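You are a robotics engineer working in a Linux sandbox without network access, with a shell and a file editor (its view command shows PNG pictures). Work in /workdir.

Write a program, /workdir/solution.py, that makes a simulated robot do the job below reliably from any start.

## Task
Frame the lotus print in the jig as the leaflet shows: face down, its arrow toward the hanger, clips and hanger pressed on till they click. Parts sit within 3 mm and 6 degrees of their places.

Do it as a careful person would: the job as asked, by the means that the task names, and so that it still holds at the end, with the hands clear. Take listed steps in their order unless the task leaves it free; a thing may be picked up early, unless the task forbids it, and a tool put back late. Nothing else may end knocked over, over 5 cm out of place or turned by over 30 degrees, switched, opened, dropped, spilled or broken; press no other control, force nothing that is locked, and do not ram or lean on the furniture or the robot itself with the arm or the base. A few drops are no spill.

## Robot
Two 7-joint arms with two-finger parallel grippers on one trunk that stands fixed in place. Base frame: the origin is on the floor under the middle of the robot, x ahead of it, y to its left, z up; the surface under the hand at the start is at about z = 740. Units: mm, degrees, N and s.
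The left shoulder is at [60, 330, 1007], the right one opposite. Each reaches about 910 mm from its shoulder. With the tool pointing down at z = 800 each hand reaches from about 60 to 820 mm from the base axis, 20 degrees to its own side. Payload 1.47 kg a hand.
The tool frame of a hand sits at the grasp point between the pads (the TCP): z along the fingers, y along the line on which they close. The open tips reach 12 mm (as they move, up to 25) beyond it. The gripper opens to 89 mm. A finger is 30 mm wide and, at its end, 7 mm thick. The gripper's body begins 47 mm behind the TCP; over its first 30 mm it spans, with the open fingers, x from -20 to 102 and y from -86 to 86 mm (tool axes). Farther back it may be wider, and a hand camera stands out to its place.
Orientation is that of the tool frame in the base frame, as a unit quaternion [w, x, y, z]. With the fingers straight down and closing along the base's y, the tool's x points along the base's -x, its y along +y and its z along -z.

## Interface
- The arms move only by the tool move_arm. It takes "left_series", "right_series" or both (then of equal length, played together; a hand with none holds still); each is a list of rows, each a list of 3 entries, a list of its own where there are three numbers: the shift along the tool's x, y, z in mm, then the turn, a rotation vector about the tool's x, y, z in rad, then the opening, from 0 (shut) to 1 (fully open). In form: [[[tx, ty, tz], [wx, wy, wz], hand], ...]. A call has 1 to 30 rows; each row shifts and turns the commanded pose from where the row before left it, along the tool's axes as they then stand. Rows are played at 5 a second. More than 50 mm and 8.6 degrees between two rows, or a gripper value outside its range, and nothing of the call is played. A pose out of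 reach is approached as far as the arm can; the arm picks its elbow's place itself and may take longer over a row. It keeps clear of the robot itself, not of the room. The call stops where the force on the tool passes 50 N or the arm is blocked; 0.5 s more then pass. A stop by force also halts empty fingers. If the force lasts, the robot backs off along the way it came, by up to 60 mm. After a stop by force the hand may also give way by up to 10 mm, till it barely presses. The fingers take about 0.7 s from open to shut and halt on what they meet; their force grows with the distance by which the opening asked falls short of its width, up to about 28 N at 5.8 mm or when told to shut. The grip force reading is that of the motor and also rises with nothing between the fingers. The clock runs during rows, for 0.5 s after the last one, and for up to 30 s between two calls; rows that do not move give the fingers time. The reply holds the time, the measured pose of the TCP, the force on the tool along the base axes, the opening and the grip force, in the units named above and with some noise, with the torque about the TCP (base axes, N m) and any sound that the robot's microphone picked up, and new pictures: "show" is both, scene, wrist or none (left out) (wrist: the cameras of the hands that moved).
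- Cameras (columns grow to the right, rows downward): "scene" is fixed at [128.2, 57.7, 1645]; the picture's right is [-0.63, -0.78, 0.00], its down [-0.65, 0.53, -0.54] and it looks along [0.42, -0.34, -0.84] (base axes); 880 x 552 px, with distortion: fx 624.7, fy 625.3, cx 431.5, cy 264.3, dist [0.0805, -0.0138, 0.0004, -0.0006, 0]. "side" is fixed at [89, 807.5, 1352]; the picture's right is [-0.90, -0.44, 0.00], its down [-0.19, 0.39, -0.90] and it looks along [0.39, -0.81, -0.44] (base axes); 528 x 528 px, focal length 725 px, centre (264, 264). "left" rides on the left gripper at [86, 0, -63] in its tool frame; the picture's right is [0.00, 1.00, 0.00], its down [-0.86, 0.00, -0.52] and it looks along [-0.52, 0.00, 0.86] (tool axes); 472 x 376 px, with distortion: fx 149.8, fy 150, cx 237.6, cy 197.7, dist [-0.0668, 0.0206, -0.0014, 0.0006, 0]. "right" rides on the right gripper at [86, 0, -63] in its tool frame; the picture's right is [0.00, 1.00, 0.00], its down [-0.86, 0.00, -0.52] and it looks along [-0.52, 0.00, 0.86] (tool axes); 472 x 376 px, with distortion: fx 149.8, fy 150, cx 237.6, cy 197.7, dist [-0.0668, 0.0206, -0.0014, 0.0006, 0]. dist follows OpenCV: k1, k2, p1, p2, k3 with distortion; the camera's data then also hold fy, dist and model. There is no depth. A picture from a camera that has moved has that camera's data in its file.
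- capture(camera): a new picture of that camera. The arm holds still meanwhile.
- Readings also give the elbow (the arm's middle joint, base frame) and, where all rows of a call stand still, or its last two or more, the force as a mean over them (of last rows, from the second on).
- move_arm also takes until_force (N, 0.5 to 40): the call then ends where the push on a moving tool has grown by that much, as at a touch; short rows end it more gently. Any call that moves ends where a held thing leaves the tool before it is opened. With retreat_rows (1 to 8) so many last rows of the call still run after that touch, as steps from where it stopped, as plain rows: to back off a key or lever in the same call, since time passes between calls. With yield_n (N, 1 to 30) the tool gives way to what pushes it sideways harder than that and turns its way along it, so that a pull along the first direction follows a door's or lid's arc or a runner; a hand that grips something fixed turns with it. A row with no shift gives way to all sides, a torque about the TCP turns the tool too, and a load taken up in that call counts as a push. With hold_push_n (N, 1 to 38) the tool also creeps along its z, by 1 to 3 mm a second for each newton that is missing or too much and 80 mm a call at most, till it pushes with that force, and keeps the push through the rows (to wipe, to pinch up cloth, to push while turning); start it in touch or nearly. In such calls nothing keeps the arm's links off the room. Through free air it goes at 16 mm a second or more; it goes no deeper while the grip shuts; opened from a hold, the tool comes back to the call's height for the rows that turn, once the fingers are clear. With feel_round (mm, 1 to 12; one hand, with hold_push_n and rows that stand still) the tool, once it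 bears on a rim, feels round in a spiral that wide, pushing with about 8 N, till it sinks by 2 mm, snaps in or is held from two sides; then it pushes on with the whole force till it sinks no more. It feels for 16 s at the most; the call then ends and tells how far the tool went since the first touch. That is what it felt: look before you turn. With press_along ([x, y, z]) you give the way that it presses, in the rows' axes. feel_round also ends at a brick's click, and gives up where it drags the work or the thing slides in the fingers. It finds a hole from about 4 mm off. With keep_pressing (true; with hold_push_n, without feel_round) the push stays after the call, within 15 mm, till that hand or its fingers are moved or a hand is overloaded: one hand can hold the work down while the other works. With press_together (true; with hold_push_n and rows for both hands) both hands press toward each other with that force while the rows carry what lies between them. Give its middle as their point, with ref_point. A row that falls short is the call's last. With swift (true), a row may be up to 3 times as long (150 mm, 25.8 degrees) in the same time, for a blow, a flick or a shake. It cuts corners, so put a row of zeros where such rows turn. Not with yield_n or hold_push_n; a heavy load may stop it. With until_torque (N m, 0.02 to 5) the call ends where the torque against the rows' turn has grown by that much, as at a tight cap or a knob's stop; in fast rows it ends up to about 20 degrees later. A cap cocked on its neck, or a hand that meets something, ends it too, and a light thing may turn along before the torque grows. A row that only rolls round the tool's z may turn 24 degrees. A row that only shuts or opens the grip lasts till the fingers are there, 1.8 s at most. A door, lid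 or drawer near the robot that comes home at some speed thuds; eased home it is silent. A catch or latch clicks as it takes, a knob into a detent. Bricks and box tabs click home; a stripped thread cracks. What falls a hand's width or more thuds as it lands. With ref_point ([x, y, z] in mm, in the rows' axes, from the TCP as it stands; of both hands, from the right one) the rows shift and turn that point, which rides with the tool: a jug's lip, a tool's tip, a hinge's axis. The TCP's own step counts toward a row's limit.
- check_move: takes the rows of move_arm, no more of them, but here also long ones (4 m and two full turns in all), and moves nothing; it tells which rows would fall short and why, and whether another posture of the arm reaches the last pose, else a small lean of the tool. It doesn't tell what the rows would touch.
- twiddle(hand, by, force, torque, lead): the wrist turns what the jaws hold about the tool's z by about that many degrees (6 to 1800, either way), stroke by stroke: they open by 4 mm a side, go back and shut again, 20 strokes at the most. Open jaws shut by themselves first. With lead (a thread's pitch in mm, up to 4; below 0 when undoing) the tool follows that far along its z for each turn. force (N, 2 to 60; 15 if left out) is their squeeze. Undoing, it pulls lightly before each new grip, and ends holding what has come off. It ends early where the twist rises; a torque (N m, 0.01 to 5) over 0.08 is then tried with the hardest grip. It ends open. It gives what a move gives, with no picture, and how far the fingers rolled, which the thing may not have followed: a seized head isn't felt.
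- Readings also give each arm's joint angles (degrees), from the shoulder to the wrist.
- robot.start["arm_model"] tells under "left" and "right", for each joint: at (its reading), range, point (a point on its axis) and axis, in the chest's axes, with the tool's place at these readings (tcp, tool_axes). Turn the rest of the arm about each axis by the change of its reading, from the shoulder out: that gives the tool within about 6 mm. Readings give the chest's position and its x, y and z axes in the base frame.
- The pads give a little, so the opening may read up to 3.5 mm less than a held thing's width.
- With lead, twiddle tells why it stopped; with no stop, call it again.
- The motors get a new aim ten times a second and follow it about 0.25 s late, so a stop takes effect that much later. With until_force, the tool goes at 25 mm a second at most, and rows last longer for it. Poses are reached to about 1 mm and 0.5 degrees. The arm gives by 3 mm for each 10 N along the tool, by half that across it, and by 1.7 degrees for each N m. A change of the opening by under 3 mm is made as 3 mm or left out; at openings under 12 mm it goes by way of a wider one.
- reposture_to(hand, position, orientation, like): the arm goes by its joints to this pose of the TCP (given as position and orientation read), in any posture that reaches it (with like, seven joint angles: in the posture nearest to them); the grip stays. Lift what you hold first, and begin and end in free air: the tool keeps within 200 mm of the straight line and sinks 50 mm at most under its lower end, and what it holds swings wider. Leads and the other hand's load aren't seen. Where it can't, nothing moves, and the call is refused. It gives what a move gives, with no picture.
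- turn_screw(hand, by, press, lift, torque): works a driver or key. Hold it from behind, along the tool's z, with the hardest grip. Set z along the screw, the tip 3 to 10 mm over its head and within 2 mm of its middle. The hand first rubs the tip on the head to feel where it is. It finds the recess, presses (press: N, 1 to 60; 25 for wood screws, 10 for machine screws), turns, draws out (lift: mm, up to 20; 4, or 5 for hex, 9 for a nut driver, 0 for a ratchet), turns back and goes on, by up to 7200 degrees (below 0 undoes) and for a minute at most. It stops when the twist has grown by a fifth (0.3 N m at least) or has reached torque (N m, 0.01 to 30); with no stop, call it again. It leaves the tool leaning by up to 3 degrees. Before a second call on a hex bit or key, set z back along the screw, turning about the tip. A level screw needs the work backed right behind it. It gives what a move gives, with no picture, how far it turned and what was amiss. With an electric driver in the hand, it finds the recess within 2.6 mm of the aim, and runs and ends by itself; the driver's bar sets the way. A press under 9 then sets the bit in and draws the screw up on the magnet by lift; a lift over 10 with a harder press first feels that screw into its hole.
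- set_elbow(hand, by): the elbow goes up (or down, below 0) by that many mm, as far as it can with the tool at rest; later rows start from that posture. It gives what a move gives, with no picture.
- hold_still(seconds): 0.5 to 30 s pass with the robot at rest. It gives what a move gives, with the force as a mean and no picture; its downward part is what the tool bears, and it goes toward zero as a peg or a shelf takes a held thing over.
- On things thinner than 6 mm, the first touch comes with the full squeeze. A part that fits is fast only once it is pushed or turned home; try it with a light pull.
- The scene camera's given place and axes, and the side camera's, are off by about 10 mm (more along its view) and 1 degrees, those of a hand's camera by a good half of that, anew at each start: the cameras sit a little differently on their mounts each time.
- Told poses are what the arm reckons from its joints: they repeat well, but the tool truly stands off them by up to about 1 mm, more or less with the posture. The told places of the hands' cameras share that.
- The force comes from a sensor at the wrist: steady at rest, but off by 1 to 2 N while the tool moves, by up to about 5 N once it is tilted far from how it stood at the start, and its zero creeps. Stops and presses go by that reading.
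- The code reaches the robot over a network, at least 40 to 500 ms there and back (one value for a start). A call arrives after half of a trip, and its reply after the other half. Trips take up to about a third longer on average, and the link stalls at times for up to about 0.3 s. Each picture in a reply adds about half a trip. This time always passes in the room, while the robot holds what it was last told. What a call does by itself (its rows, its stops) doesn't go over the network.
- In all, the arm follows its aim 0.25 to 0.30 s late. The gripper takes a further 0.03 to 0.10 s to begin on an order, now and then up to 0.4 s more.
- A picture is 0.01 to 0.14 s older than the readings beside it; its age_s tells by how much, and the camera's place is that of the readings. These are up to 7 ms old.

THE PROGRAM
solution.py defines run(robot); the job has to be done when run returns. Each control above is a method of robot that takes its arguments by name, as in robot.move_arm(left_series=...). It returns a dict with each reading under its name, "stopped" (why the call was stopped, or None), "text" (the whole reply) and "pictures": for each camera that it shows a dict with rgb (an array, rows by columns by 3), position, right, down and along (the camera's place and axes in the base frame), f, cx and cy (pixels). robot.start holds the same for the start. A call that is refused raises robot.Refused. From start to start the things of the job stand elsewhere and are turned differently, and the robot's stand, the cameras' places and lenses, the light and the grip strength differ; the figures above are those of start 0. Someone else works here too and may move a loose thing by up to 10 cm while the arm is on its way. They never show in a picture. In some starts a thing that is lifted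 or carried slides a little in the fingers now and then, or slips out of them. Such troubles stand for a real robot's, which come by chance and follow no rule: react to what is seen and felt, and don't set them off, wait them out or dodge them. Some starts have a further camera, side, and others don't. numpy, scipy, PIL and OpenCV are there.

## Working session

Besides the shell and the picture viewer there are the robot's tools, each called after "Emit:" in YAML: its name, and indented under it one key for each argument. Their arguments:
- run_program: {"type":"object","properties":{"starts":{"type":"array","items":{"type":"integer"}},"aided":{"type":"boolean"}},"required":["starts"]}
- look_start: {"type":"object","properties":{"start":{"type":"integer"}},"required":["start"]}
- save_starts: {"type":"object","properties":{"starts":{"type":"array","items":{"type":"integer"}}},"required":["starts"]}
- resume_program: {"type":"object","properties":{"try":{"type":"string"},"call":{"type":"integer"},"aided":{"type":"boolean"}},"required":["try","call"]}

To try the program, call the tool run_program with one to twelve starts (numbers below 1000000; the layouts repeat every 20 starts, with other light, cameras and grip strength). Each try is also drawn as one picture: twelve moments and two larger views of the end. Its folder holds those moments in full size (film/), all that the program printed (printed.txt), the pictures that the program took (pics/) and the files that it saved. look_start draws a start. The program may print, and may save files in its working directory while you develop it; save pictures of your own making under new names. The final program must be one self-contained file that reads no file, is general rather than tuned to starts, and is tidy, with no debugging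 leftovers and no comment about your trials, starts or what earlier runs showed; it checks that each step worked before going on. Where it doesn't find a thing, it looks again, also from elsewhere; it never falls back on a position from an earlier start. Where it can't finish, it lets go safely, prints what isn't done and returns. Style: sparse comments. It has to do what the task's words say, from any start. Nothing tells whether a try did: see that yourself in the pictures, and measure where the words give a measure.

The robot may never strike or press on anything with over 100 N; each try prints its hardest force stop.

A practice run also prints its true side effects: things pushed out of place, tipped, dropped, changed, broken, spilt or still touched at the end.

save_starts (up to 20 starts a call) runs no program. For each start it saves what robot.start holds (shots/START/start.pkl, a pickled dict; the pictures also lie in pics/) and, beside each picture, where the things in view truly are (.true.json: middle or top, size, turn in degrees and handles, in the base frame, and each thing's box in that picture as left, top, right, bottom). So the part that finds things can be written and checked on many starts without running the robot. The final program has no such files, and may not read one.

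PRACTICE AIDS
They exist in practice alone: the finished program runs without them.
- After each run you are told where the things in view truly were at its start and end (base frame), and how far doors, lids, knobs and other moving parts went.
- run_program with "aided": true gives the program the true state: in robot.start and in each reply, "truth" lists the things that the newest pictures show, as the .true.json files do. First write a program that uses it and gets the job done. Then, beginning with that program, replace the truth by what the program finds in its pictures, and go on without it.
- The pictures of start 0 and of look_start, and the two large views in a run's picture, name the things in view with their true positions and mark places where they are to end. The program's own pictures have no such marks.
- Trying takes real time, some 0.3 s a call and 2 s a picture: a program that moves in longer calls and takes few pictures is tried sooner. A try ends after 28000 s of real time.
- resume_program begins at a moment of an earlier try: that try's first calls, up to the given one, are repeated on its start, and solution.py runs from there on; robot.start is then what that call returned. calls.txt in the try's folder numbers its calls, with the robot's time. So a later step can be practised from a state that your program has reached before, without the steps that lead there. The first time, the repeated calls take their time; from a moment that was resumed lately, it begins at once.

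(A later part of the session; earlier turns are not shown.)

View /workdir/v/a.png

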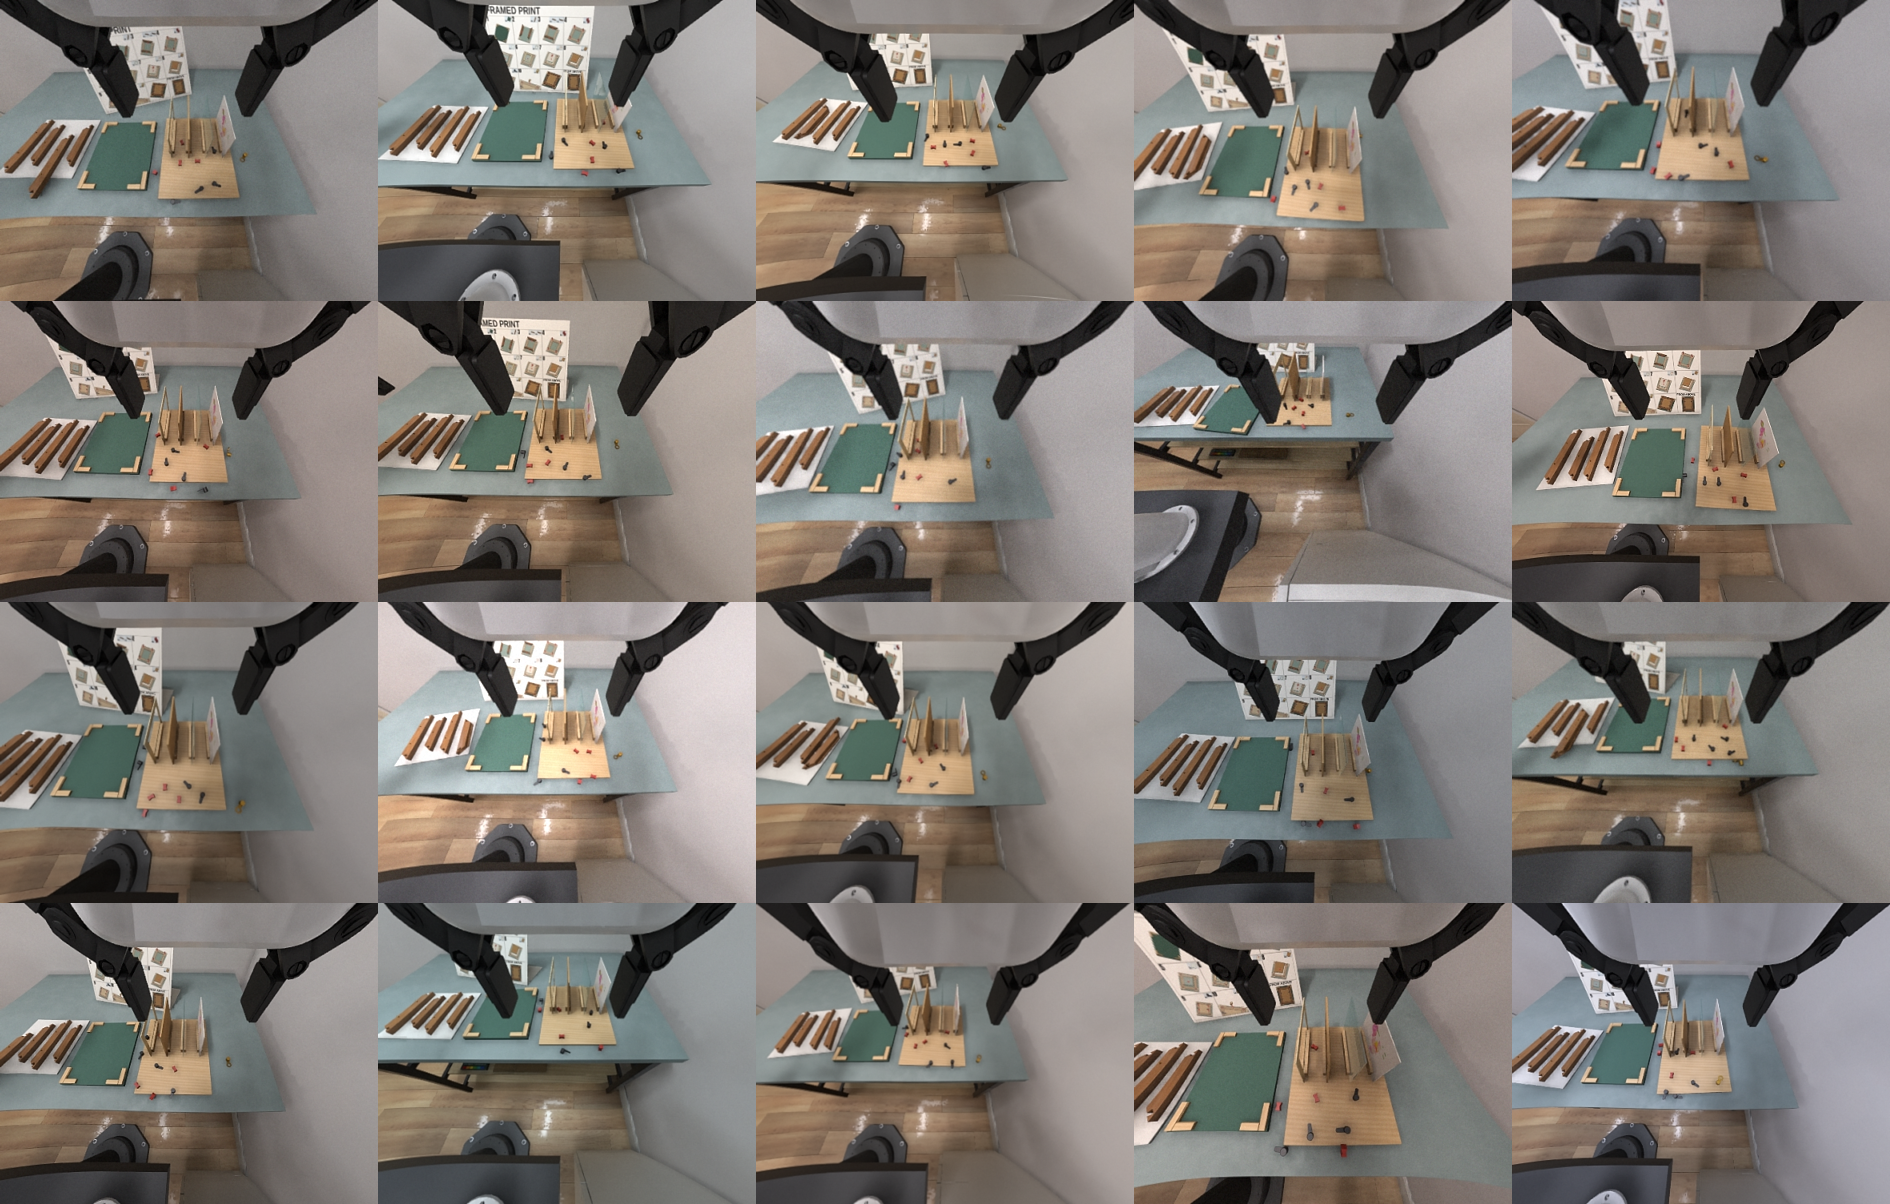

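```bash
cd /workdir; ls -la . dev runs v | head -120; cat dev/base.py; cat dev/geo.py; cat dev/models.py
```

```text
.:
total 44
drwxr-xr-x  8 agent agent 4096 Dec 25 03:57 .
drwxr-xr-x 22 root  root  4096 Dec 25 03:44 ..
drwxr-xr-x  2 agent agent 4096 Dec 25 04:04 dev
drwxr-xr-x  2 agent agent 4096 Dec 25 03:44 pics
drwxr-xr-x  6 agent agent 4096 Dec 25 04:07 runs
drwxr-xr-x 22 agent agent 4096 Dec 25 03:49 shots
-rw-r--r--  1 agent agent 4824 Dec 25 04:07 solution.py
drwxr-xr-x  3 agent agent 4096 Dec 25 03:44 start0
drwxr-xr-x  2 agent agent 4096 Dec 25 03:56 v

dev:
total 52
drwxr-xr-x 2 agent agent 4096 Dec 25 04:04 .
drwxr-xr-x 8 agent agent 4096 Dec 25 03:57 ..
-rw-r--r-- 1 agent agent 1880 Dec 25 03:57 ba.py
-rw-r--r-- 1 agent agent 3393 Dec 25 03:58 base.py
-rw-r--r-- 1 agent agent 1431 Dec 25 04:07 e1.py
-rw-r--r-- 1 agent agent 5997 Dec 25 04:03 geo.py
-rw-r--r-- 1 agent agent 1914 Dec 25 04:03 m_bar.py
-rw-r--r-- 1 agent agent 1241 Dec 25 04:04 m_bar2.py
-rw-r--r-- 1 agent agent 1372 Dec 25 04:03 m_jig.py
-rw-r--r-- 1 agent agent 1939 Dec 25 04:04 m_small.py
-rw-r--r-- 1 agent agent  835 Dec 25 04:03 models.py
-rw-r--r-- 1 agent agent 1242 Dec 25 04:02 mont.py

runs:
total 24
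drwxr-xr-x 6 agent agent 4096 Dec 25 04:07 .
drwxr-xr-x 8 agent agent 4096 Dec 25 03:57 ..
drwxr-xr-x 4 agent agent 4096 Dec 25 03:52 002_start1
drwxr-xr-x 4 agent agent 4096 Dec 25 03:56 003_start1
drwxr-xr-x 4 agent agent 4096 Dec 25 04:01 004_start1
drwxr-xr-x 4 agent agent 4096 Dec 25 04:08 005_start2

v:
total 18200
drwxr-xr-x 2 agent agent    4096 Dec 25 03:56 .
drwxr-xr-x 8 agent agent    4096 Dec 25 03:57 ..
-rw-r--r-- 1 agent agent 3404797 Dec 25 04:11 a.png
-rw-r--r-- 1 agent agent   29087 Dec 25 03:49 all_truth.txt
-rw-r--r-- 1 agent agent 2180994 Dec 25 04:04 b.png
-rw-r--r-- 1 agent agent 2440576 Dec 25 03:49 scenes0.png
-rw-r--r-- 1 agent agent 2707797 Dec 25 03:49 scenes1.png
-rw-r--r-- 1 agent agent 2560081 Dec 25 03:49 scenes2.png
-rw-r--r-- 1 agent agent 2769598 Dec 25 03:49 scenes3.png
-rw-r--r-- 1 agent agent 2511279 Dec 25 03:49 scenes4.png
import numpy as np, cv2, pickle, time
from scipy.spatial.transform import Rotation as Rot

def unit(v):
    v=np.asarray(v,float); return v/np.linalg.norm(v)
def rot(axis,deg): return Rot.from_rotvec(unit(axis)*np.radians(deg)).as_matrix()
DOWN=np.diag([-1.,1.,-1.])
def down(yaw=0,pitch=0,roll=0):
    return rot([0,0,1],yaw)@DOWN@rot([0,1,0],pitch)@rot([1,0,0],roll)
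def pose_of(r,h):
    w,x,y,z=r[h+'_orientation']
    return np.array(r[h+'_position'],float),Rot.from_quat([x,y,z,w]).as_matrix()
class Bot:
    verbose=False
    def __init__(s,robot):
        s.robot=robot; s.r=robot.start; s.open={h:min(1,s.r[h+'_grip_width']/88.8) for h in('left','right')}; s.shots=[]
    def pose(s,h): return pose_of(s.r,h)
    def rows(s,h,p,R,o,step=45,start=None):
        p0,R0=start or s.pose(h)
        w=Rot.from_matrix(R0.T@R).as_rotvec()
        n=max(1,int(np.ceil(max(np.linalg.norm(p-p0)/step,np.degrees(np.linalg.norm(w))/8))))
        out=[];Rc=R0
        for i in range(n):
            out.append([(Rc.T@(p-p0)/n).tolist(),(w/n).tolist(),float(o)]); Rc=Rc@Rot.from_rotvec(w/n).as_matrix()
        return out
    def go(s,h,p=None,R=None,o=None,step=45,**kw):
        p0,R0=s.pose(h)
        p=p0 if p is None else np.asarray(p,float); R=R0 if R is None else R
        if o is not None: s.open[h]=o
        rows=s.rows(h,p,R,s.open[h],step)
        for i in range(0,len(rows),30):
            s.r=s.robot.move_arm(**{h+'_series':rows[i:i+30]},**kw)
            if s.r['stopped']: print('stopped',s.r['stopped']); break
        q,Q=s.pose(h)
        if s.verbose: print('go',h,p.round(1),'err',(q-p).round(2),'t',s.r['time_s'],'w',s.r[h+'_grip_width'],s.r[h+'_joint angles'],s.r[h+'_ft_force'])
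        return s.r
    def snap(s,cam,tag=''):
        r=s.robot.capture(camera=cam)
        pic=dict(r['pictures'][cam]); pic['tag']=tag; pic['cam']=cam
        pic['reading']={k:v for k,v in s.r.items() if k not in('pictures','text','arm_model')}
        pic['truth']=r.get('truth')
        s.shots.append(pic); return pic
    def save(s): pickle.dump(s.shots,open('shots.pkl','wb'))
CAM=np.array([86,0,-63.]); CAM_ALONG=unit([-0.5169,0,0.8561])
def look_pose(target,R,dist):
    return np.asarray(target,float)-R@(CAM+dist*CAM_ALONG)
class Cam:
    def __init__(s,pic):
        s.p=np.array(pic['position'],float); R=np.array([pic['right'],pic['down'],pic['along']],float).T
        u,_,vt=np.linalg.svd(R); s.R=u@vt
        s.K=np.array([[pic['f'],0,pic['cx']],[0,pic.get('fy',pic['f']),pic['cy']],[0,0,1]]); s.D=np.array(pic.get('dist',np.zeros(5)),float)
        s.rgb=pic.get('rgb')
    def project(s,P):
        q=(np.asarray(P,float)-s.p)@s.R; x=q[...,0]/q[...,2]; y=q[...,1]/q[...,2]; r2=x*x+y*y
        k1,k2,p1,p2,k3=s.D; g=1+r2*(k1+r2*(k2+r2*k3))
        return np.stack([(x*g+2*p1*x*y+p2*(r2+2*x*x))*s.K[0,0]+s.K[0,2],(y*g+p1*(r2+2*y*y)+2*p2*x*y)*s.K[1,1]+s.K[1,2]],-1)
    def rays(s,uv):
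        uv=np.asarray(uv,float).reshape(-1,1,2)
        n=cv2.undistortPointsIter(uv,s.K,s.D,None,None,(3,40,1e-9)).reshape(-1,2)
        d=np.c_[n,np.ones(len(n))]@s.R.T; return d/np.linalg.norm(d,axis=1,keepdims=True)
    def on_plane(s,uv,z):
        d=s.rays(uv); return s.p+d*((z-s.p[2])/d[:,2])[:,None]
def triangulate(obs):
    A=np.zeros((3,3));b=np.zeros(3)
    for c,uv in obs:
        d=c.rays(uv)[0]; M=np.eye(3)-np.outer(d,d); A+=M; b+=M@c.p
    return np.linalg.solve(A,b)
import sys; sys.path.insert(0,'/workdir/dev')
from base import *
from ba import corrected
from scipy.optimize import least_squares
from scipy.ndimage import gaussian_filter1d
def TF(R=None,t=(0,0,0)):
    T=np.eye(4); T[:3,:3]=np.eye(3) if R is None else R; T[:3,3]=t; return T
def ap(T,P): return np.asarray(P)@T[:3,:3].T+T[:3,3]
def flat(x,y,z,yaw): return TF(rot([0,0,1],yaw),(x,y,z))
def prism(poly,z0,z1,T=None):
    poly=np.asarray(poly,float); V=np.r_[np.c_[poly,np.full(len(poly),z0)],np.c_[poly,np.full(len(poly),z1)]]
    return V if T is None else ap(T,V)
def rect(x0,x1,y0,y1): return [(x0,y0),(x1,y0),(x1,y1),(x0,y1)]
def disc(x,y,r,n=20): a=np.arange(n)*2*np.pi/n; return np.c_[x+r*np.cos(a),y+r*np.sin(a)]
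class Body:
    def __init__(s,prisms,tint=None):
        s.tint=tint
        s.V=np.concatenate(prisms); E=[];F=[];N=[];D=[];s.starts=[]; v0=0
        for V in prisms:
            n=len(V)//2; i=np.arange(n); j=(i+1)%n; f0=len(N); s.starts.append(f0)
            ax=V[n]-V[0]; nn=np.r_[np.cross(V[j]-V[i],V[i+n]-V[i]),[np.cross(V[1]-V[0],V[2]-V[1])],[np.cross(V[n+1]-V[n],V[n+2]-V[n+1])]]; on=np.r_[V[:n],V[[0,n]]]
            nn/=np.linalg.norm(nn,axis=1,keepdims=True); nn*=np.sign(((on-V.mean(0))*nn).sum(1))[:,None]
            N+=list(nn); D+=list((nn*on).sum(1))
            E+=list(v0+np.r_[np.c_[i,j],np.c_[i+n,j+n],np.c_[j,j+n]]); F+=list(f0+np.r_[np.c_[i,i*0+n],np.c_[i,i*0+n+1],np.c_[i,j]]); v0+=2*n
        s.E,s.F,s.N,s.D=map(np.array,(E,F,N,D))
    def hit(s,o,d):
        den=d@s.N.T; num=s.D-s.N@o
        with np.errstate(divide='ignore',invalid='ignore'): t=num/den
        t0=np.maximum.reduceat(np.where(den<0,t,-np.inf),s.starts,1); t1=np.minimum.reduceat(np.where(den>=0,t,np.inf),s.starts,1)
        return np.where((t0<t1)&(t1>0),t0,np.inf).min(1)
def depth(body,T,c,uv):
    return body.hit((c.p-T[:3,3])@T[:3,:3],c.rays(uv)@T[:3,:3])
def outline(body,T,c,others=(),gap=2.5,crease=False):
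    o=(c.p-T[:3,3])@T[:3,:3]; front=(body.N@o>body.D)[body.F]
    E=body.E[front.any(1) if crease else front[:,0]!=front[:,1]]
    W=ap(T,body.V); ok=((W-c.p)@c.R[:,2]>15)[E].all(1); E=E[ok]
    if not len(E): return None
    uv=c.project(W); L=np.minimum(np.linalg.norm(uv[E[:,0]]-uv[E[:,1]],axis=1),600)
    cum=np.r_[0,np.cumsum(L)]; at=np.arange(gap/2,cum[-1],gap); k=np.searchsorted(cum,at)-1; f=(at-cum[k])/L[k]
    a,b=E[k].T; P=W[a]+(W[b]-W[a])*f[:,None]; uv=c.project(P); t=c.project(P+(W[b]-W[a])*1e-3)-uv
    n=np.c_[t[:,1],-t[:,0]]/np.linalg.norm(t,axis=1)[:,None]
    h,w=c.rgb.shape[:2]; q=(P-c.p)@c.R
    ok=(uv[:,0]>4)&(uv[:,0]<w-5)&(uv[:,1]>4)&(uv[:,1]<h-5)&(np.hypot(q[:,0],q[:,1])<2.2*q[:,2])
    a,b,f,P,uv,n=[v[ok] for v in(a,b,f,P,uv,n)]
    if not len(a): return None
    dist=np.linalg.norm(P-c.p,axis=1)
    if crease: ok=depth(body,T,c,uv)>dist-0.7
    else:
        h1=np.isfinite(depth(body,T,c,uv+0.5*n)); h2=np.isfinite(depth(body,T,c,uv-0.5*n)); n[h1]*=-1; ok=h1!=h2
    for B,U in others: ok&=np.minimum(depth(B,U,c,uv+1.5*n),depth(B,U,c,uv-1.5*n))>dist-1.5
    if hasattr(c,'blind'): ok&=~c.blind[uv[:,1].astype(int),uv[:,0].astype(int)]
    return [v[ok] for v in(a,b,f,uv,n)]
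def search(c,uv,n,r,tint=None):
    s=np.arange(-r-2,r+2.01,0.25); t=np.c_[-n[:,1],n[:,0]]; prof=0
    for k in(-0.8,0,0.8):
        q=(uv[:,None]+n[:,None]*s[None,:,None]+k*t[:,None]).astype(np.float32); prof=prof+cv2.remap(c.img,q[...,0],q[...,1],cv2.INTER_CUBIC,borderMode=cv2.BORDER_REPLICATE)/3
    if tint is not None: e=unit(tint); prof=2*(prof-0.9*(prof@e)[...,None]*e)
    g=np.linalg.norm(gaussian_filter1d(prof,2.0,axis=1,order=1),axis=2)*4
    pk=np.zeros_like(g); pk[:,1:-1]=np.where((g[:,1:-1]>=g[:,:-2])&(g[:,1:-1]>g[:,2:]),g[:,1:-1],0); pk[:,abs(s)>r]=0
    k=(pk*np.exp(-0.5*(s/r)**2)).argmax(1); i=np.arange(len(k)); ok=pk[i,k]>3; k=np.clip(k,1,len(s)-2)
    off=s[k]+0.25*0.5*(g[i,k-1]-g[i,k+1])/np.minimum(g[i,k-1]-2*g[i,k]+g[i,k+1],-1e-6)
    return off,ok,g[i,k]
def prep(c):
    c.img=c.rgb.astype(np.float32)
    dark=(c.rgb.max(2)<48).astype(np.uint8); dark[368:]=1; n,l=cv2.connectedComponents(dark); m=(l==l[-1,0]).astype(np.uint8); m[:195]=0
    c.blind=cv2.dilate(m,np.ones((9,9)))>0
    return c
def fit(pics,x0,model,radii=(4,2.5,1.5,1.2),cal=None,prior=None,gap=2.5,show=None,quiet=False):
    """model(x)->(cal,[(Body,T,crease)],occluders)"""
    x=np.array(x0,float)
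    for r in radii:
        k,items,occ=model(x); obs=[]
        for vi,p in enumerate(pics):
            c=prep(corrected(p,k))
            for bi,(B,T,cr) in enumerate(items):
                o=outline(B,T,c,[(b,t) for j,(b,t,_) in enumerate(items) if j!=bi]+occ,gap,cr)
                if o is None or not len(o[0]): continue
                a,b,f,uv,n=o; off,ok,g=search(c,uv,n,r,getattr(B,'tint',None))
                obs.append((vi,bi,a[ok],b[ok],f[ok],(uv+off[:,None]*n)[ok],n[ok]))
        def res(x,split=False):
            k,items,_=model(x); C=[corrected(p,k) for p in pics]; W=[ap(T,B.V) for B,T,_ in items]
            out=[((C[vi].project(W[bi][a]+(W[bi][b]-W[bi][a])*f[:,None])-uv)*n).sum(1) for vi,bi,a,b,f,uv,n in obs]
            return out if split else np.concatenate(out+[(x-x0)*0.05])
        o=least_squares(res,x,loss='cauchy',f_scale=max(0.3,r/5),max_nfev=12); x=o.x
    if not quiet: print('n',len(o.fun),'med',np.median(abs(o.fun)).round(3))
    return x,np.sqrt(np.diag(np.linalg.inv(o.jac.T@o.jac)))*0.3
def overlay(c,items,box=None,s=4,col=(0,255,255)):
    prep(c); pts=[]
    for bi,(B,T,cr) in enumerate(items):
        o=outline(B,T,c,[(b,t) for j,(b,t,_) in enumerate(items) if j!=bi],1.5,cr)
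        if o is not None: pts.append(o[3])
    pts=np.concatenate(pts)
    x0,y0,x1,y1=box if box is not None else (0,0,472,376)
    x0=max(x0,0);y0=max(y0,0)
    im=cv2.resize(c.rgb[y0:y1,x0:x1],None,fx=s,fy=s,interpolation=cv2.INTER_CUBIC)
    for u,v in (pts-[x0,y0]+0.5)*s-0.5:
        if 0<=v<im.shape[0]-1 and 0<=u<im.shape[1]-1: im[int(round(v)),int(round(u))]=col
    return np.ascontiguousarray(im[::-1,::-1])
from geo import *; from mont import *
np.set_printoptions(suppress=True,linewidth=160)
def jig():
    bx,by,fl,ox,oy,ix,iy,ex,ey,top,ch,cv=136.9,111.5,12,133.9,108.5,118.9,93.5,78.9,53.5,20,2.5,2.5
    blocks=[]
    for sx in(1,-1):
        for sy in (1,-1):
            blocks.append(prism([(iy,fl),(oy,fl),(oy,top),(iy+ch,top),(iy,top-cv)],ex,ox)[:,[2,0,1]]*[sx,sy,1])
            blocks.append(prism([(ix,fl),(ox,fl),(ox,top),(ix+ch,top),(ix,top-cv)],ey,iy+0.01)[:,[0,2,1]]*[sx,sy,1])
    return Body([prism(rect(-bx,bx,-by,by),0,fl)]),Body(blocks)
JB,JK=jig()
def calib(P,x0):
    def model(x):
        T=flat(x[6],x[7],x[9],x[8]); return x[:6],[(JB,T,False),(JK,T,False)],[]
    return fit(P,x0,model,radii=(4,2,1.5,1.2))
def show(names,x,sd): print({n:(round(float(v),2),round(float(e),2)) for n,v,e in zip(names.split(),x,sd)})
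```

```bash
cd /workdir; cat v/all_truth.txt | head -150; cat dev/mont.py; cat dev/ba.py | head -40
```

```text
START 0 ['left.png', 'right.png', 'scene.png', 'side.png']
    black frame clip [390.0, -444.0, 747.0] [14.0, 31.0, 14.0] -176.0 0 [740.0, 754.0] 
    black frame clip [422.0, -515.0, 755.0] [14.0, 31.0, 14.0] 30.0 0 [748.0, 762.0] 
    black frame clip [561.0, -576.0, 755.0] [14.0, 31.0, 14.0] -78.0 0 [748.0, 762.0] 
    brown backing board [618.0, -485.0, 811.0] [127.0, 178.0, 4.0] 174.0 90 [748.0, 875.0] 
    clear pane [618.0, -546.0, 812.0] [127.0, 178.0, 3.0] 90.0 92 [748.0, 875.0] 
    cream window mount [618.0, -427.0, 811.0] [127.0, 178.0, 2.0] 90.0 92 [748.0, 875.0] 
    green framing jig [558.0, -240.0, 750.0] [223.0, 274.0, 20.0] -90.0 0 [740.0, 760.0] 
    long frame bar [513.0, 6.0, 756.0] [236.0, 34.0, 21.0] -1.0 0 [746.0, 767.0] 
    long frame bar [594.0, 140.0, 756.0] [236.0, 34.0, 21.0] -2.0 0 [746.0, 767.0] 
    lotus print [618.0, -606.0, 811.0] [127.0, 178.0, 2.0] 90.0 92 [748.0, 875.0] 
    pinned short frame bar [592.0, 74.0, 756.0] [185.0, 34.0, 21.0] -2.0 0 [746.0, 767.0] 
    plain short frame bar [589.0, -58.0, 754.0] [185.0, 34.0, 16.0] -2.0 0 [746.0, 762.0] 
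    red dovetail key [478.0, -372.0, 749.0] [18.0, 12.0, 12.0] -122.0 90 [740.0, 758.0] 
    red dovetail key [510.0, -455.0, 754.0] [18.0, 12.0, 12.0] 0.0 0 [748.0, 760.0] 
    red dovetail key [516.0, -515.0, 754.0] [18.0, 12.0, 12.0] 87.0 0 [748.0, 760.0] 
    red dovetail key [591.0, -460.0, 754.0] [18.0, 12.0, 12.0] -160.0 0 [748.0, 760.0] 
START 1 ['left.png', 'right.png', 'scene.png', 'side.png']
    black frame clip [342.0, -647.0, 747.0] [14.0, 31.0, 14.0] -172.0 0 [740.0, 754.0] 
    black frame clip [396.0, -431.0, 747.0] [14.0, 31.0, 14.0] -90.0 0 [740.0, 754.0] 
    black frame clip [438.0, -475.0, 755.0] [14.0, 31.0, 14.0] 126.0 0 [748.0, 762.0] 
    brown backing board [568.0, -535.0, 811.0] [127.0, 178.0, 4.0] 174.0 90 [748.0, 875.0] 
    clear pane [568.0, -597.0, 812.0] [127.0, 178.0, 3.0] 90.0 92 [748.0, 875.0] 
    cream window mount [568.0, -477.0, 811.0] [127.0, 178.0, 2.0] 90.0 92 [748.0, 875.0] 
    green framing jig [508.0, -290.0, 750.0] [223.0, 274.0, 20.0] -90.0 0 [740.0, 760.0] 
    long frame bar [498.0, -39.0, 756.0] [236.0, 34.0, 21.0] -3.0 0 [746.0, 767.0] 
    long frame bar [506.0, 93.0, 756.0] [236.0, 34.0, 21.0] -3.0 0 [746.0, 767.0] 
    lotus print [568.0, -657.0, 811.0] [127.0, 178.0, 2.0] 90.0 92 [748.0, 875.0] 
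    pinned short frame bar [502.0, 27.0, 756.0] [185.0, 34.0, 21.0] -3.0 0 [746.0, 767.0] 
    plain short frame bar [495.0, -105.0, 754.0] [185.0, 34.0, 16.0] -3.0 0 [746.0, 762.0] 
    red dovetail key [334.0, -534.0, 746.0] [18.0, 12.0, 12.0] -109.0 0 [740.0, 752.0] 
    red dovetail key [373.0, -559.0, 754.0] [18.0, 12.0, 12.0] 0.0 0 [748.0, 760.0] 
    red dovetail key [434.0, -566.0, 754.0] [18.0, 12.0, 12.0] 43.0 0 [748.0, 760.0] 
    red dovetail key [527.0, -619.0, 754.0] [18.0, 12.0, 12.0] -1.0 0 [748.0, 760.0] 
START 2 ['left.png', 'right.png', 'scene.png', 'side.png']
    black frame clip [441.0, -649.0, 747.0] [14.0, 31.0, 14.0] -172.0 0 [740.0, 754.0] 
    black frame clip [528.0, -512.0, 755.0] [14.0, 31.0, 14.0] -90.0 0 [748.0, 762.0] 
    black frame clip [552.0, -445.0, 755.0] [14.0, 31.0, 14.0] 67.0 0 [748.0, 762.0] 
    brown backing board [668.0, -535.0, 811.0] [127.0, 178.0, 4.0] 176.0 90 [748.0, 875.0] 
    clear pane [668.0, -597.0, 812.0] [127.0, 178.0, 3.0] 90.0 92 [748.0, 875.0] 
    cream window mount [668.0, -477.0, 811.0] [127.0, 178.0, 2.0] 90.0 92 [748.0, 875.0] 
    green framing jig [608.0, -290.0, 750.0] [223.0, 274.0, 20.0] -90.0 0 [740.0, 760.0] 
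    long frame bar [643.0, -34.0, 756.0] [236.0, 34.0, 21.0] -9.0 0 [746.0, 767.0] 
    long frame bar [664.0, 96.0, 756.0] [236.0, 34.0, 21.0] -9.0 0 [746.0, 767.0] 
    lotus print [668.0, -657.0, 811.0] [127.0, 178.0, 2.0] 90.0 92 [748.0, 875.0] 
    pinned short frame bar [639.0, 31.0, 756.0] [185.0, 34.0, 21.0] 172.0 0 [746.0, 767.0] 
    plain short frame bar [633.0, -99.0, 754.0] [185.0, 34.0, 16.0] -9.0 0 [746.0, 762.0] 
    red dovetail key [451.0, -516.0, 754.0] [18.0, 12.0, 12.0] -161.0 0 [748.0, 760.0] 
    red dovetail key [489.0, -607.0, 754.0] [18.0, 12.0, 12.0] -28.0 0 [748.0, 760.0] 
    red dovetail key [512.0, -472.0, 754.0] [18.0, 12.0, 12.0] -91.0 0 [748.0, 760.0] 
    red dovetail key [538.0, -612.0, 754.0] [18.0, 12.0, 12.0] -108.0 0 [748.0, 760.0] 
START 3 ['left.png', 'right.png', 'scene.png', 'side.png']
    black frame clip [446.0, -376.0, 755.0] [14.0, 31.0, 14.0] 75.0 0 [748.0, 762.0] 
    black frame clip [463.0, -419.0, 755.0] [14.0, 31.0, 14.0] 105.0 0 [748.0, 762.0] 
    black frame clip [507.0, -341.0, 755.0] [14.0, 31.0, 14.0] -67.0 0 [748.0, 762.0] 
    brown backing board [592.0, -436.0, 811.0] [127.0, 178.0, 4.0] 175.0 90 [748.0, 875.0] 
    clear pane [589.0, -498.0, 812.0] [127.0, 178.0, 3.0] 88.0 92 [748.0, 875.0] 
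    cream window mount [594.0, -378.0, 811.0] [127.0, 178.0, 2.0] 88.0 92 [748.0, 875.0] 
    green framing jig [558.0, -190.0, 750.0] [223.0, 274.0, 20.0] -90.0 0 [740.0, 760.0] 
    long frame bar [560.0, 196.0, 756.0] [236.0, 34.0, 21.0] 10.0 0 [746.0, 767.0] 
    long frame bar [582.0, 66.0, 756.0] [236.0, 34.0, 21.0] 10.0 0 [746.0, 767.0] 
    lotus print [587.0, -558.0, 811.0] [127.0, 178.0, 2.0] 88.0 92 [748.0, 875.0] 
    pinned short frame bar [571.0, 131.0, 756.0] [185.0, 34.0, 21.0] 10.0 0 [746.0, 767.0] 
    plain short frame bar [562.0, -5.0, 754.0] [185.0, 34.0, 16.0] -171.0 0 [746.0, 762.0] 
    red dovetail key [398.0, -520.0, 754.0] [18.0, 12.0, 12.0] -87.0 0 [748.0, 760.0] 
    red dovetail key [418.0, -315.0, 746.0] [18.0, 12.0, 12.0] 169.0 90 [740.0, 752.0] 
    red dovetail key [458.0, -457.0, 754.0] [18.0, 12.0, 12.0] -21.0 0 [748.0, 760.0] 
    red dovetail key [573.0, -408.0, 754.0] [18.0, 12.0, 12.0] 107.0 0 [748.0, 760.0] 
START 4 ['left.png', 'right.png', 'scene.png', 'side.png']
    black frame clip [354.0, -418.0, 755.0] [14.0, 31.0, 14.0] -156.0 0 [748.0, 762.0] 
    black frame clip [448.0, -468.0, 755.0] [14.0, 31.0, 14.0] -159.0 0 [748.0, 762.0] 
    black frame clip [576.0, -408.0, 755.0] [14.0, 31.0, 14.0] 84.0 0 [748.0, 762.0] 
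    brown backing board [568.0, -435.0, 811.0] [127.0, 178.0, 4.0] 175.0 90 [748.0, 875.0] 
    clear pane [568.0, -497.0, 812.0] [127.0, 178.0, 3.0] 90.0 92 [748.0, 875.0] 
    cream window mount [568.0, -377.0, 811.0] [127.0, 178.0, 2.0] 90.0 92 [748.0, 875.0] 
    green framing jig [508.0, -190.0, 750.0] [223.0, 274.0, 20.0] -90.0 0 [740.0, 760.0] 
    long frame bar [478.0, 61.0, 756.0] [236.0, 34.0, 21.0] -8.0 0 [746.0, 767.0] 
    long frame bar [497.0, 191.0, 756.0] [236.0, 34.0, 21.0] -8.0 0 [746.0, 767.0] 
    lotus print [568.0, -557.0, 811.0] [127.0, 178.0, 2.0] 90.0 92 [748.0, 875.0] 
    pinned short frame bar [488.0, 126.0, 756.0] [185.0, 34.0, 21.0] -8.0 0 [746.0, 767.0] 
    plain short frame bar [469.0, -5.0, 754.0] [185.0, 34.0, 16.0] -8.0 0 [746.0, 762.0] 
    red dovetail key [354.0, -377.0, 754.0] [18.0, 12.0, 12.0] 135.0 0 [748.0, 760.0] 
    red dovetail key [371.0, -331.0, 746.0] [18.0, 12.0, 12.0] -16.0 0 [740.0, 752.0] 
    red dovetail key [388.0, -543.0, 754.0] [18.0, 12.0, 12.0] 11.0 0 [748.0, 760.0] 
    red dovetail key [452.0, -331.0, 746.0] [18.0, 12.0, 12.0] -175.0 90 [740.0, 752.0] 
START 5 ['left.png', 'right.png', 'scene.png', 'side.png']
    black frame clip [371.0, -558.0, 746.0] [14.0, 31.0, 14.0] 112.0 90 [737.0, 755.0] 
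    black frame clip [464.0, -439.0, 755.0] [14.0, 31.0, 14.0] -80.0 0 [748.0, 762.0] 
    black frame clip [505.0, -467.0, 755.0] [14.0, 31.0, 14.0] 167.0 0 [748.0, 762.0] 
    brown backing board [618.0, -485.0, 811.0] [127.0, 178.0, 4.0] 178.0 90 [748.0, 875.0] 
    clear pane [618.0, -547.0, 812.0] [127.0, 178.0, 3.0] 90.0 92 [748.0, 875.0] 
    cream window mount [618.0, -427.0, 811.0] [127.0, 178.0, 2.0] 90.0 92 [748.0, 875.0] 
    green framing jig [558.0, -240.0, 750.0] [223.0, 274.0, 20.0] -90.0 0 [740.0, 760.0] 
    long frame bar [534.0, -5.0, 756.0] [236.0, 34.0, 21.0] -4.0 0 [746.0, 767.0] 
    long frame bar [544.0, 126.0, 756.0] [236.0, 34.0, 21.0] -4.0 0 [746.0, 767.0] 
    lotus print [618.0, -607.0, 811.0] [127.0, 178.0, 2.0] 90.0 92 [748.0, 875.0] 
    pinned short frame bar [539.0, 61.0, 756.0] [185.0, 34.0, 21.0] -4.0 0 [746.0, 767.0] 
    plain short frame bar [529.0, -71.0, 754.0] [185.0, 34.0, 16.0] -4.0 0 [746.0, 762.0] 
    red dovetail key [378.0, -468.0, 746.0] [18.0, 12.0, 12.0] -78.0 90 [740.0, 752.0] 
    red dovetail key [426.0, -391.0, 754.0] [18.0, 12.0, 12.0] -179.0 0 [748.0, 760.0] 
    red dovetail key [522.0, -577.0, 754.0] [18.0, 12.0, 12.0] -133.0 0 [748.0, 760.0] 
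    red dovetail key [572.0, -396.0, 754.0] [18.0, 12.0, 12.0] 128.0 0 [748.0, 760.0] 
START 6 ['left.png', 'right.png', 'scene.png', 'side.png']
    black frame clip [403.0, -542.0, 755.0] [14.0, 31.0, 14.0] -158.0 0 [748.0, 762.0] 
    black frame clip [485.0, -319.0, 746.0] [14.0, 31.0, 14.0] -1.0 90 [737.0, 755.0] 
    black frame clip [501.0, -412.0, 755.0] [14.0, 31.0, 14.0] 140.0 0 [748.0, 762.0] 
    brown backing board [618.0, -435.0, 811.0] [127.0, 178.0, 4.0] 176.0 90 [748.0, 875.0] 
    clear pane [618.0, -497.0, 812.0] [127.0, 178.0, 3.0] 90.0 92 [748.0, 875.0] 
    cream window mount [618.0, -377.0, 811.0] [127.0, 178.0, 2.0] 90.0 92 [748.0, 875.0] 
    green framing jig [558.0, -190.0, 750.0] [223.0, 274.0, 20.0] -90.0 0 [740.0, 760.0] 
    long frame bar [559.0, 62.0, 756.0] [236.0, 34.0, 21.0] -4.0 0 [746.0, 767.0] 
    long frame bar [569.0, 194.0, 756.0] [236.0, 34.0, 21.0] -4.0 0 [746.0, 767.0] 
    lotus print [618.0, -557.0, 811.0] [127.0, 178.0, 2.0] 90.0 92 [748.0, 875.0] 
    pinned short frame bar [564.0, 128.0, 756.0] [185.0, 34.0, 21.0] -4.0 0 [746.0, 767.0] 
    plain short frame bar [554.0, -4.0, 754.0] [185.0, 34.0, 16.0] -4.0 0 [746.0, 762.0] 
    red dovetail key [390.0, -361.0, 746.0] [18.0, 12.0, 12.0] -85.0 0 [740.0, 752.0] 
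    red dovetail key [440.0, -352.0, 754.0] [18.0, 12.0, 12.0] -90.0 0 [748.0, 760.0] 
    red dovetail key [451.0, -413.0, 754.0] [18.0, 12.0, 12.0] -32.0 0 [748.0, 760.0] 
    red dovetail key [554.0, -459.0, 754.0] [18.0, 12.0, 12.0] -172.0 0 [748.0, 760.0] 
START 7 ['left.png', 'right.png', 'scene.png', 'side.png']
    black frame clip [428.0, -365.0, 755.0] [14.0, 31.0, 14.0] -90.0 0 [748.0, 762.0] 
    black frame clip [460.0, -317.0, 746.0] [14.0, 31.0, 14.0] -36.0 90 [737.0, 755.0] 
    black frame clip [502.0, -338.0, 755.0] [14.0, 31.0, 14.0] -35.0 0 [748.0, 762.0] 
    brown backing board [568.0, -435.0, 811.0] [127.0, 178.0, 4.0] 178.0 90 [748.0, 875.0] 
    clear pane [568.0, -497.0, 812.0] [127.0, 178.0, 3.0] 90.0 92 [748.0, 875.0] 
    cream window mount [568.0, -377.0, 811.0] [127.0, 178.0, 2.0] 90.0 92 [748.0, 875.0] 
    green framing jig [508.0, -190.0, 750.0] [223.0, 274.0, 20.0] -90.0 0 [740.0, 760.0] 
    long frame bar [485.0, 188.0, 756.0] [236.0, 34.0, 21.0] 8.0 0 [746.0, 767.0] 
    long frame bar [503.0, 57.0, 756.0] [236.0, 34.0, 21.0] 8.0 0 [746.0, 767.0] 
    lotus print [568.0, -557.0, 811.0] [127.0, 178.0, 2.0] 90.0 92 [748.0, 875.0] 
    pinned short frame bar [494.0, 123.0, 756.0] [185.0, 34.0, 21.0] 8.0 0 [746.0, 767.0] 
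    plain short frame bar [534.0, -1.0, 754.0] [185.0, 34.0, 16.0] 2.0 0 [746.0, 762.0] 
    red dovetail key [334.0, -362.0, 749.0] [18.0, 12.0, 12.0] 148.0 90 [740.0, 758.0] 
    red dovetail key [420.0, -418.0, 754.0] [18.0, 12.0, 12.0] 126.0 0 [748.0, 760.0] 
    red dovetail key [514.0, -405.0, 754.0] [18.0, 12.0, 12.0] -135.0 0 [748.0, 760.0] 
    red dovetail key [560.0, -405.0, 754.0] [18.0, 12.0, 12.0] -79.0 0 [748.0, 760.0] 
START 8 ['left.png', 'right.png', 'scene.png', 'side.png']
    black frame clip [405.0, -570.0, 755.0] [14.0, 31.0, 14.0] 11.0 0 [748.0, 762.0] 
    black frame clip [468.0, -498.0, 755.0] [14.0, 31.0, 14.0] 138.0 0 [748.0, 762.0] 
    black frame clip [494.0, -551.0, 755.0] [14.0, 31.0, 14.0] 115.0 0 [748.0, 762.0] 
    brown backing board [618.0, -585.0, 811.0] [127.0, 178.0, 4.0] 177.0 90 [748.0, 875.0] 
    clear pane [618.0, -646.0, 812.0] [127.0, 178.0, 3.0] 90.0 92 [748.0, 875.0] 
    cream window mount [618.0, -527.0, 811.0] [127.0, 178.0, 2.0] 90.0 92 [748.0, 875.0] 
    green framing jig [504.0, -335.0, 750.0] [223.0, 274.0, 20.0] 83.0 0 [740.0, 760.0] 
    long frame bar [525.0, 46.0, 756.0] [236.0, 34.0, 21.0] 4.0 0 [746.0, 767.0] 
    long frame bar [533.0, -86.0, 756.0] [236.0, 34.0, 21.0] 4.0 0 [746.0, 767.0] 
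    lotus print [618.0, -706.0, 811.0] [127.0, 178.0, 2.0] 90.0 92 [748.0, 875.0] 
    pinned short frame bar [529.0, -20.0, 756.0] [185.0, 34.0, 21.0] 4.0 0 [746.0, 767.0] 
    plain short frame bar [538.0, -151.0, 754.0] [185.0, 34.0, 16.0] 4.0 0 [746.0, 762.0] 
    red dovetail key [389.0, -634.0, 750.0] [18.0, 12.0, 12.0] 34.0 30 [739.0, 760.0] 
import sys,pickle,numpy as np,cv2
def montage(ims,cols,out):
    h=max(i.shape[0] for i in ims); w=max(i.shape[1] for i in ims); rows=(len(ims)+cols-1)//cols
    W=np.zeros((rows*h,cols*w,3),np.uint8)
    for k,i in enumerate(ims): W[k//cols*h:k//cols*h+i.shape[0],k%cols*w:k%cols*w+i.shape[1]]=i
    cv2.imwrite(out,W[...,::-1])
def crop(rgb,box,s,flip=True):
    x0,y0,x1,y1=box; a=rgb[y0:y1,x0:x1]
    a=cv2.resize(a,None,fx=s,fy=s,interpolation=cv2.INTER_CUBIC)
    return np.ascontiguousarray(a[::-1,::-1]) if flip else a
def ortho(c,x0,x1,y0,y1,z,s,grid=10):
    xs=np.arange(x1,x0,-1/s); ys=np.arange(y1,y0,-1/s)
    P=np.stack(np.broadcast_arrays(xs[:,None],ys[None],np.array(z,float)),-1); uv=c.project(P).astype(np.float32)
    im=cv2.remap(c.rgb,uv[...,0],uv[...,1],cv2.INTER_CUBIC)
    if grid:
        for x in np.arange(np.ceil(x0/grid)*grid,x1,grid):
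            for y in np.arange(np.ceil(y0/grid)*grid,y1,grid):
                cv2.circle(im,(int(round((y1-y)*s)),int(round((x1-x)*s))),1,(255,255,0),-1)
            cv2.putText(im,'%d'%x,(0,int((x1-x)*s)+4),0,0.35,(255,0,255),1)
        for y in np.arange(np.ceil(y0/grid/2)*grid*2,y1,grid*2): cv2.putText(im,'%d'%y,(int((y1-y)*s)-12,10),0,0.35,(255,0,255),1)
    return im
import sys; sys.path.insert(0,'/workdir/dev')
from base import *
from scipy.optimize import least_squares
def corrected(pic,x):
    c=Cam(pic); c.p=c.p+c.R@x[:3]; c.R=c.R@Rot.from_rotvec(np.radians(x[3:6])).as_matrix(); return c
def sift_calib(P,verbose=True):
    sift=cv2.SIFT_create(contrastThreshold=0.015)
    F=[]
    for p in P:
        g=cv2.resize(cv2.cvtColor(p['rgb'],cv2.COLOR_RGB2GRAY),None,fx=2,fy=2,interpolation=cv2.INTER_CUBIC)
        m=np.full(g.shape,255,np.uint8); m[680:]=0
        k,d=sift.detectAndCompute(g,m); uv=(np.array([q.pt for q in k])+0.5)/2-0.5-0.125
        c=Cam(p); F.append((c.rays(uv)@c.R,d,c))
    bf=cv2.BFMatcher(); M=[]
    for i in range(len(P)):
        for j in range(i+1,len(P)):
            if np.linalg.norm(F[i][2].p-F[j][2].p)<20: continue
            for a,b in bf.knnMatch(F[i][1],F[j][1],k=2):
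                if a.distance<0.7*b.distance and np.linalg.norm(F[i][0][a.queryIdx]-F[j][0][a.trainIdx])>0.02: M.append((i,j,*F[i][0][a.queryIdx],*F[j][0][a.trainIdx]))
    M=np.array(M); I=M[:,0].astype(int);J=M[:,1].astype(int)
    def res(x):
        C=[corrected(p,x) for p in P]; Rs=np.array([c.R for c in C]); ps=np.array([c.p for c in C])
        a=np.einsum('nij,nj->ni',Rs[I],M[:,2:5]); b=np.einsum('nij,nj->ni',Rs[J],M[:,5:8]); t=ps[J]-ps[I]
        n1=np.cross(t,a);n2=np.cross(t,b)
        return 150*(n1*b).sum(1)/np.sqrt((n1**2).sum(1)+(n2**2).sum(1))
    x=np.zeros(6)
    for s in (3,1,0.3):
        o=least_squares(res,x,loss='cauchy',f_scale=s); x=o.x
    r=res(x)
    if verbose: print(len(M),x.round(2),np.median(abs(r)),(abs(r)<1).mean(), np.sqrt(np.diag(np.linalg.inv(o.jac.T@o.jac)))*0.3)
    return x
if __name__=='__main__':
    S=pickle.load(open(sys.argv[1],'rb')); P=[s for s in S if s['cam']=='right' and s['tag']!='touch']
    sift_calib(P); sift_calib(P[::2]); sift_calib(P[1::2]); sift_calib(P[11:])
```

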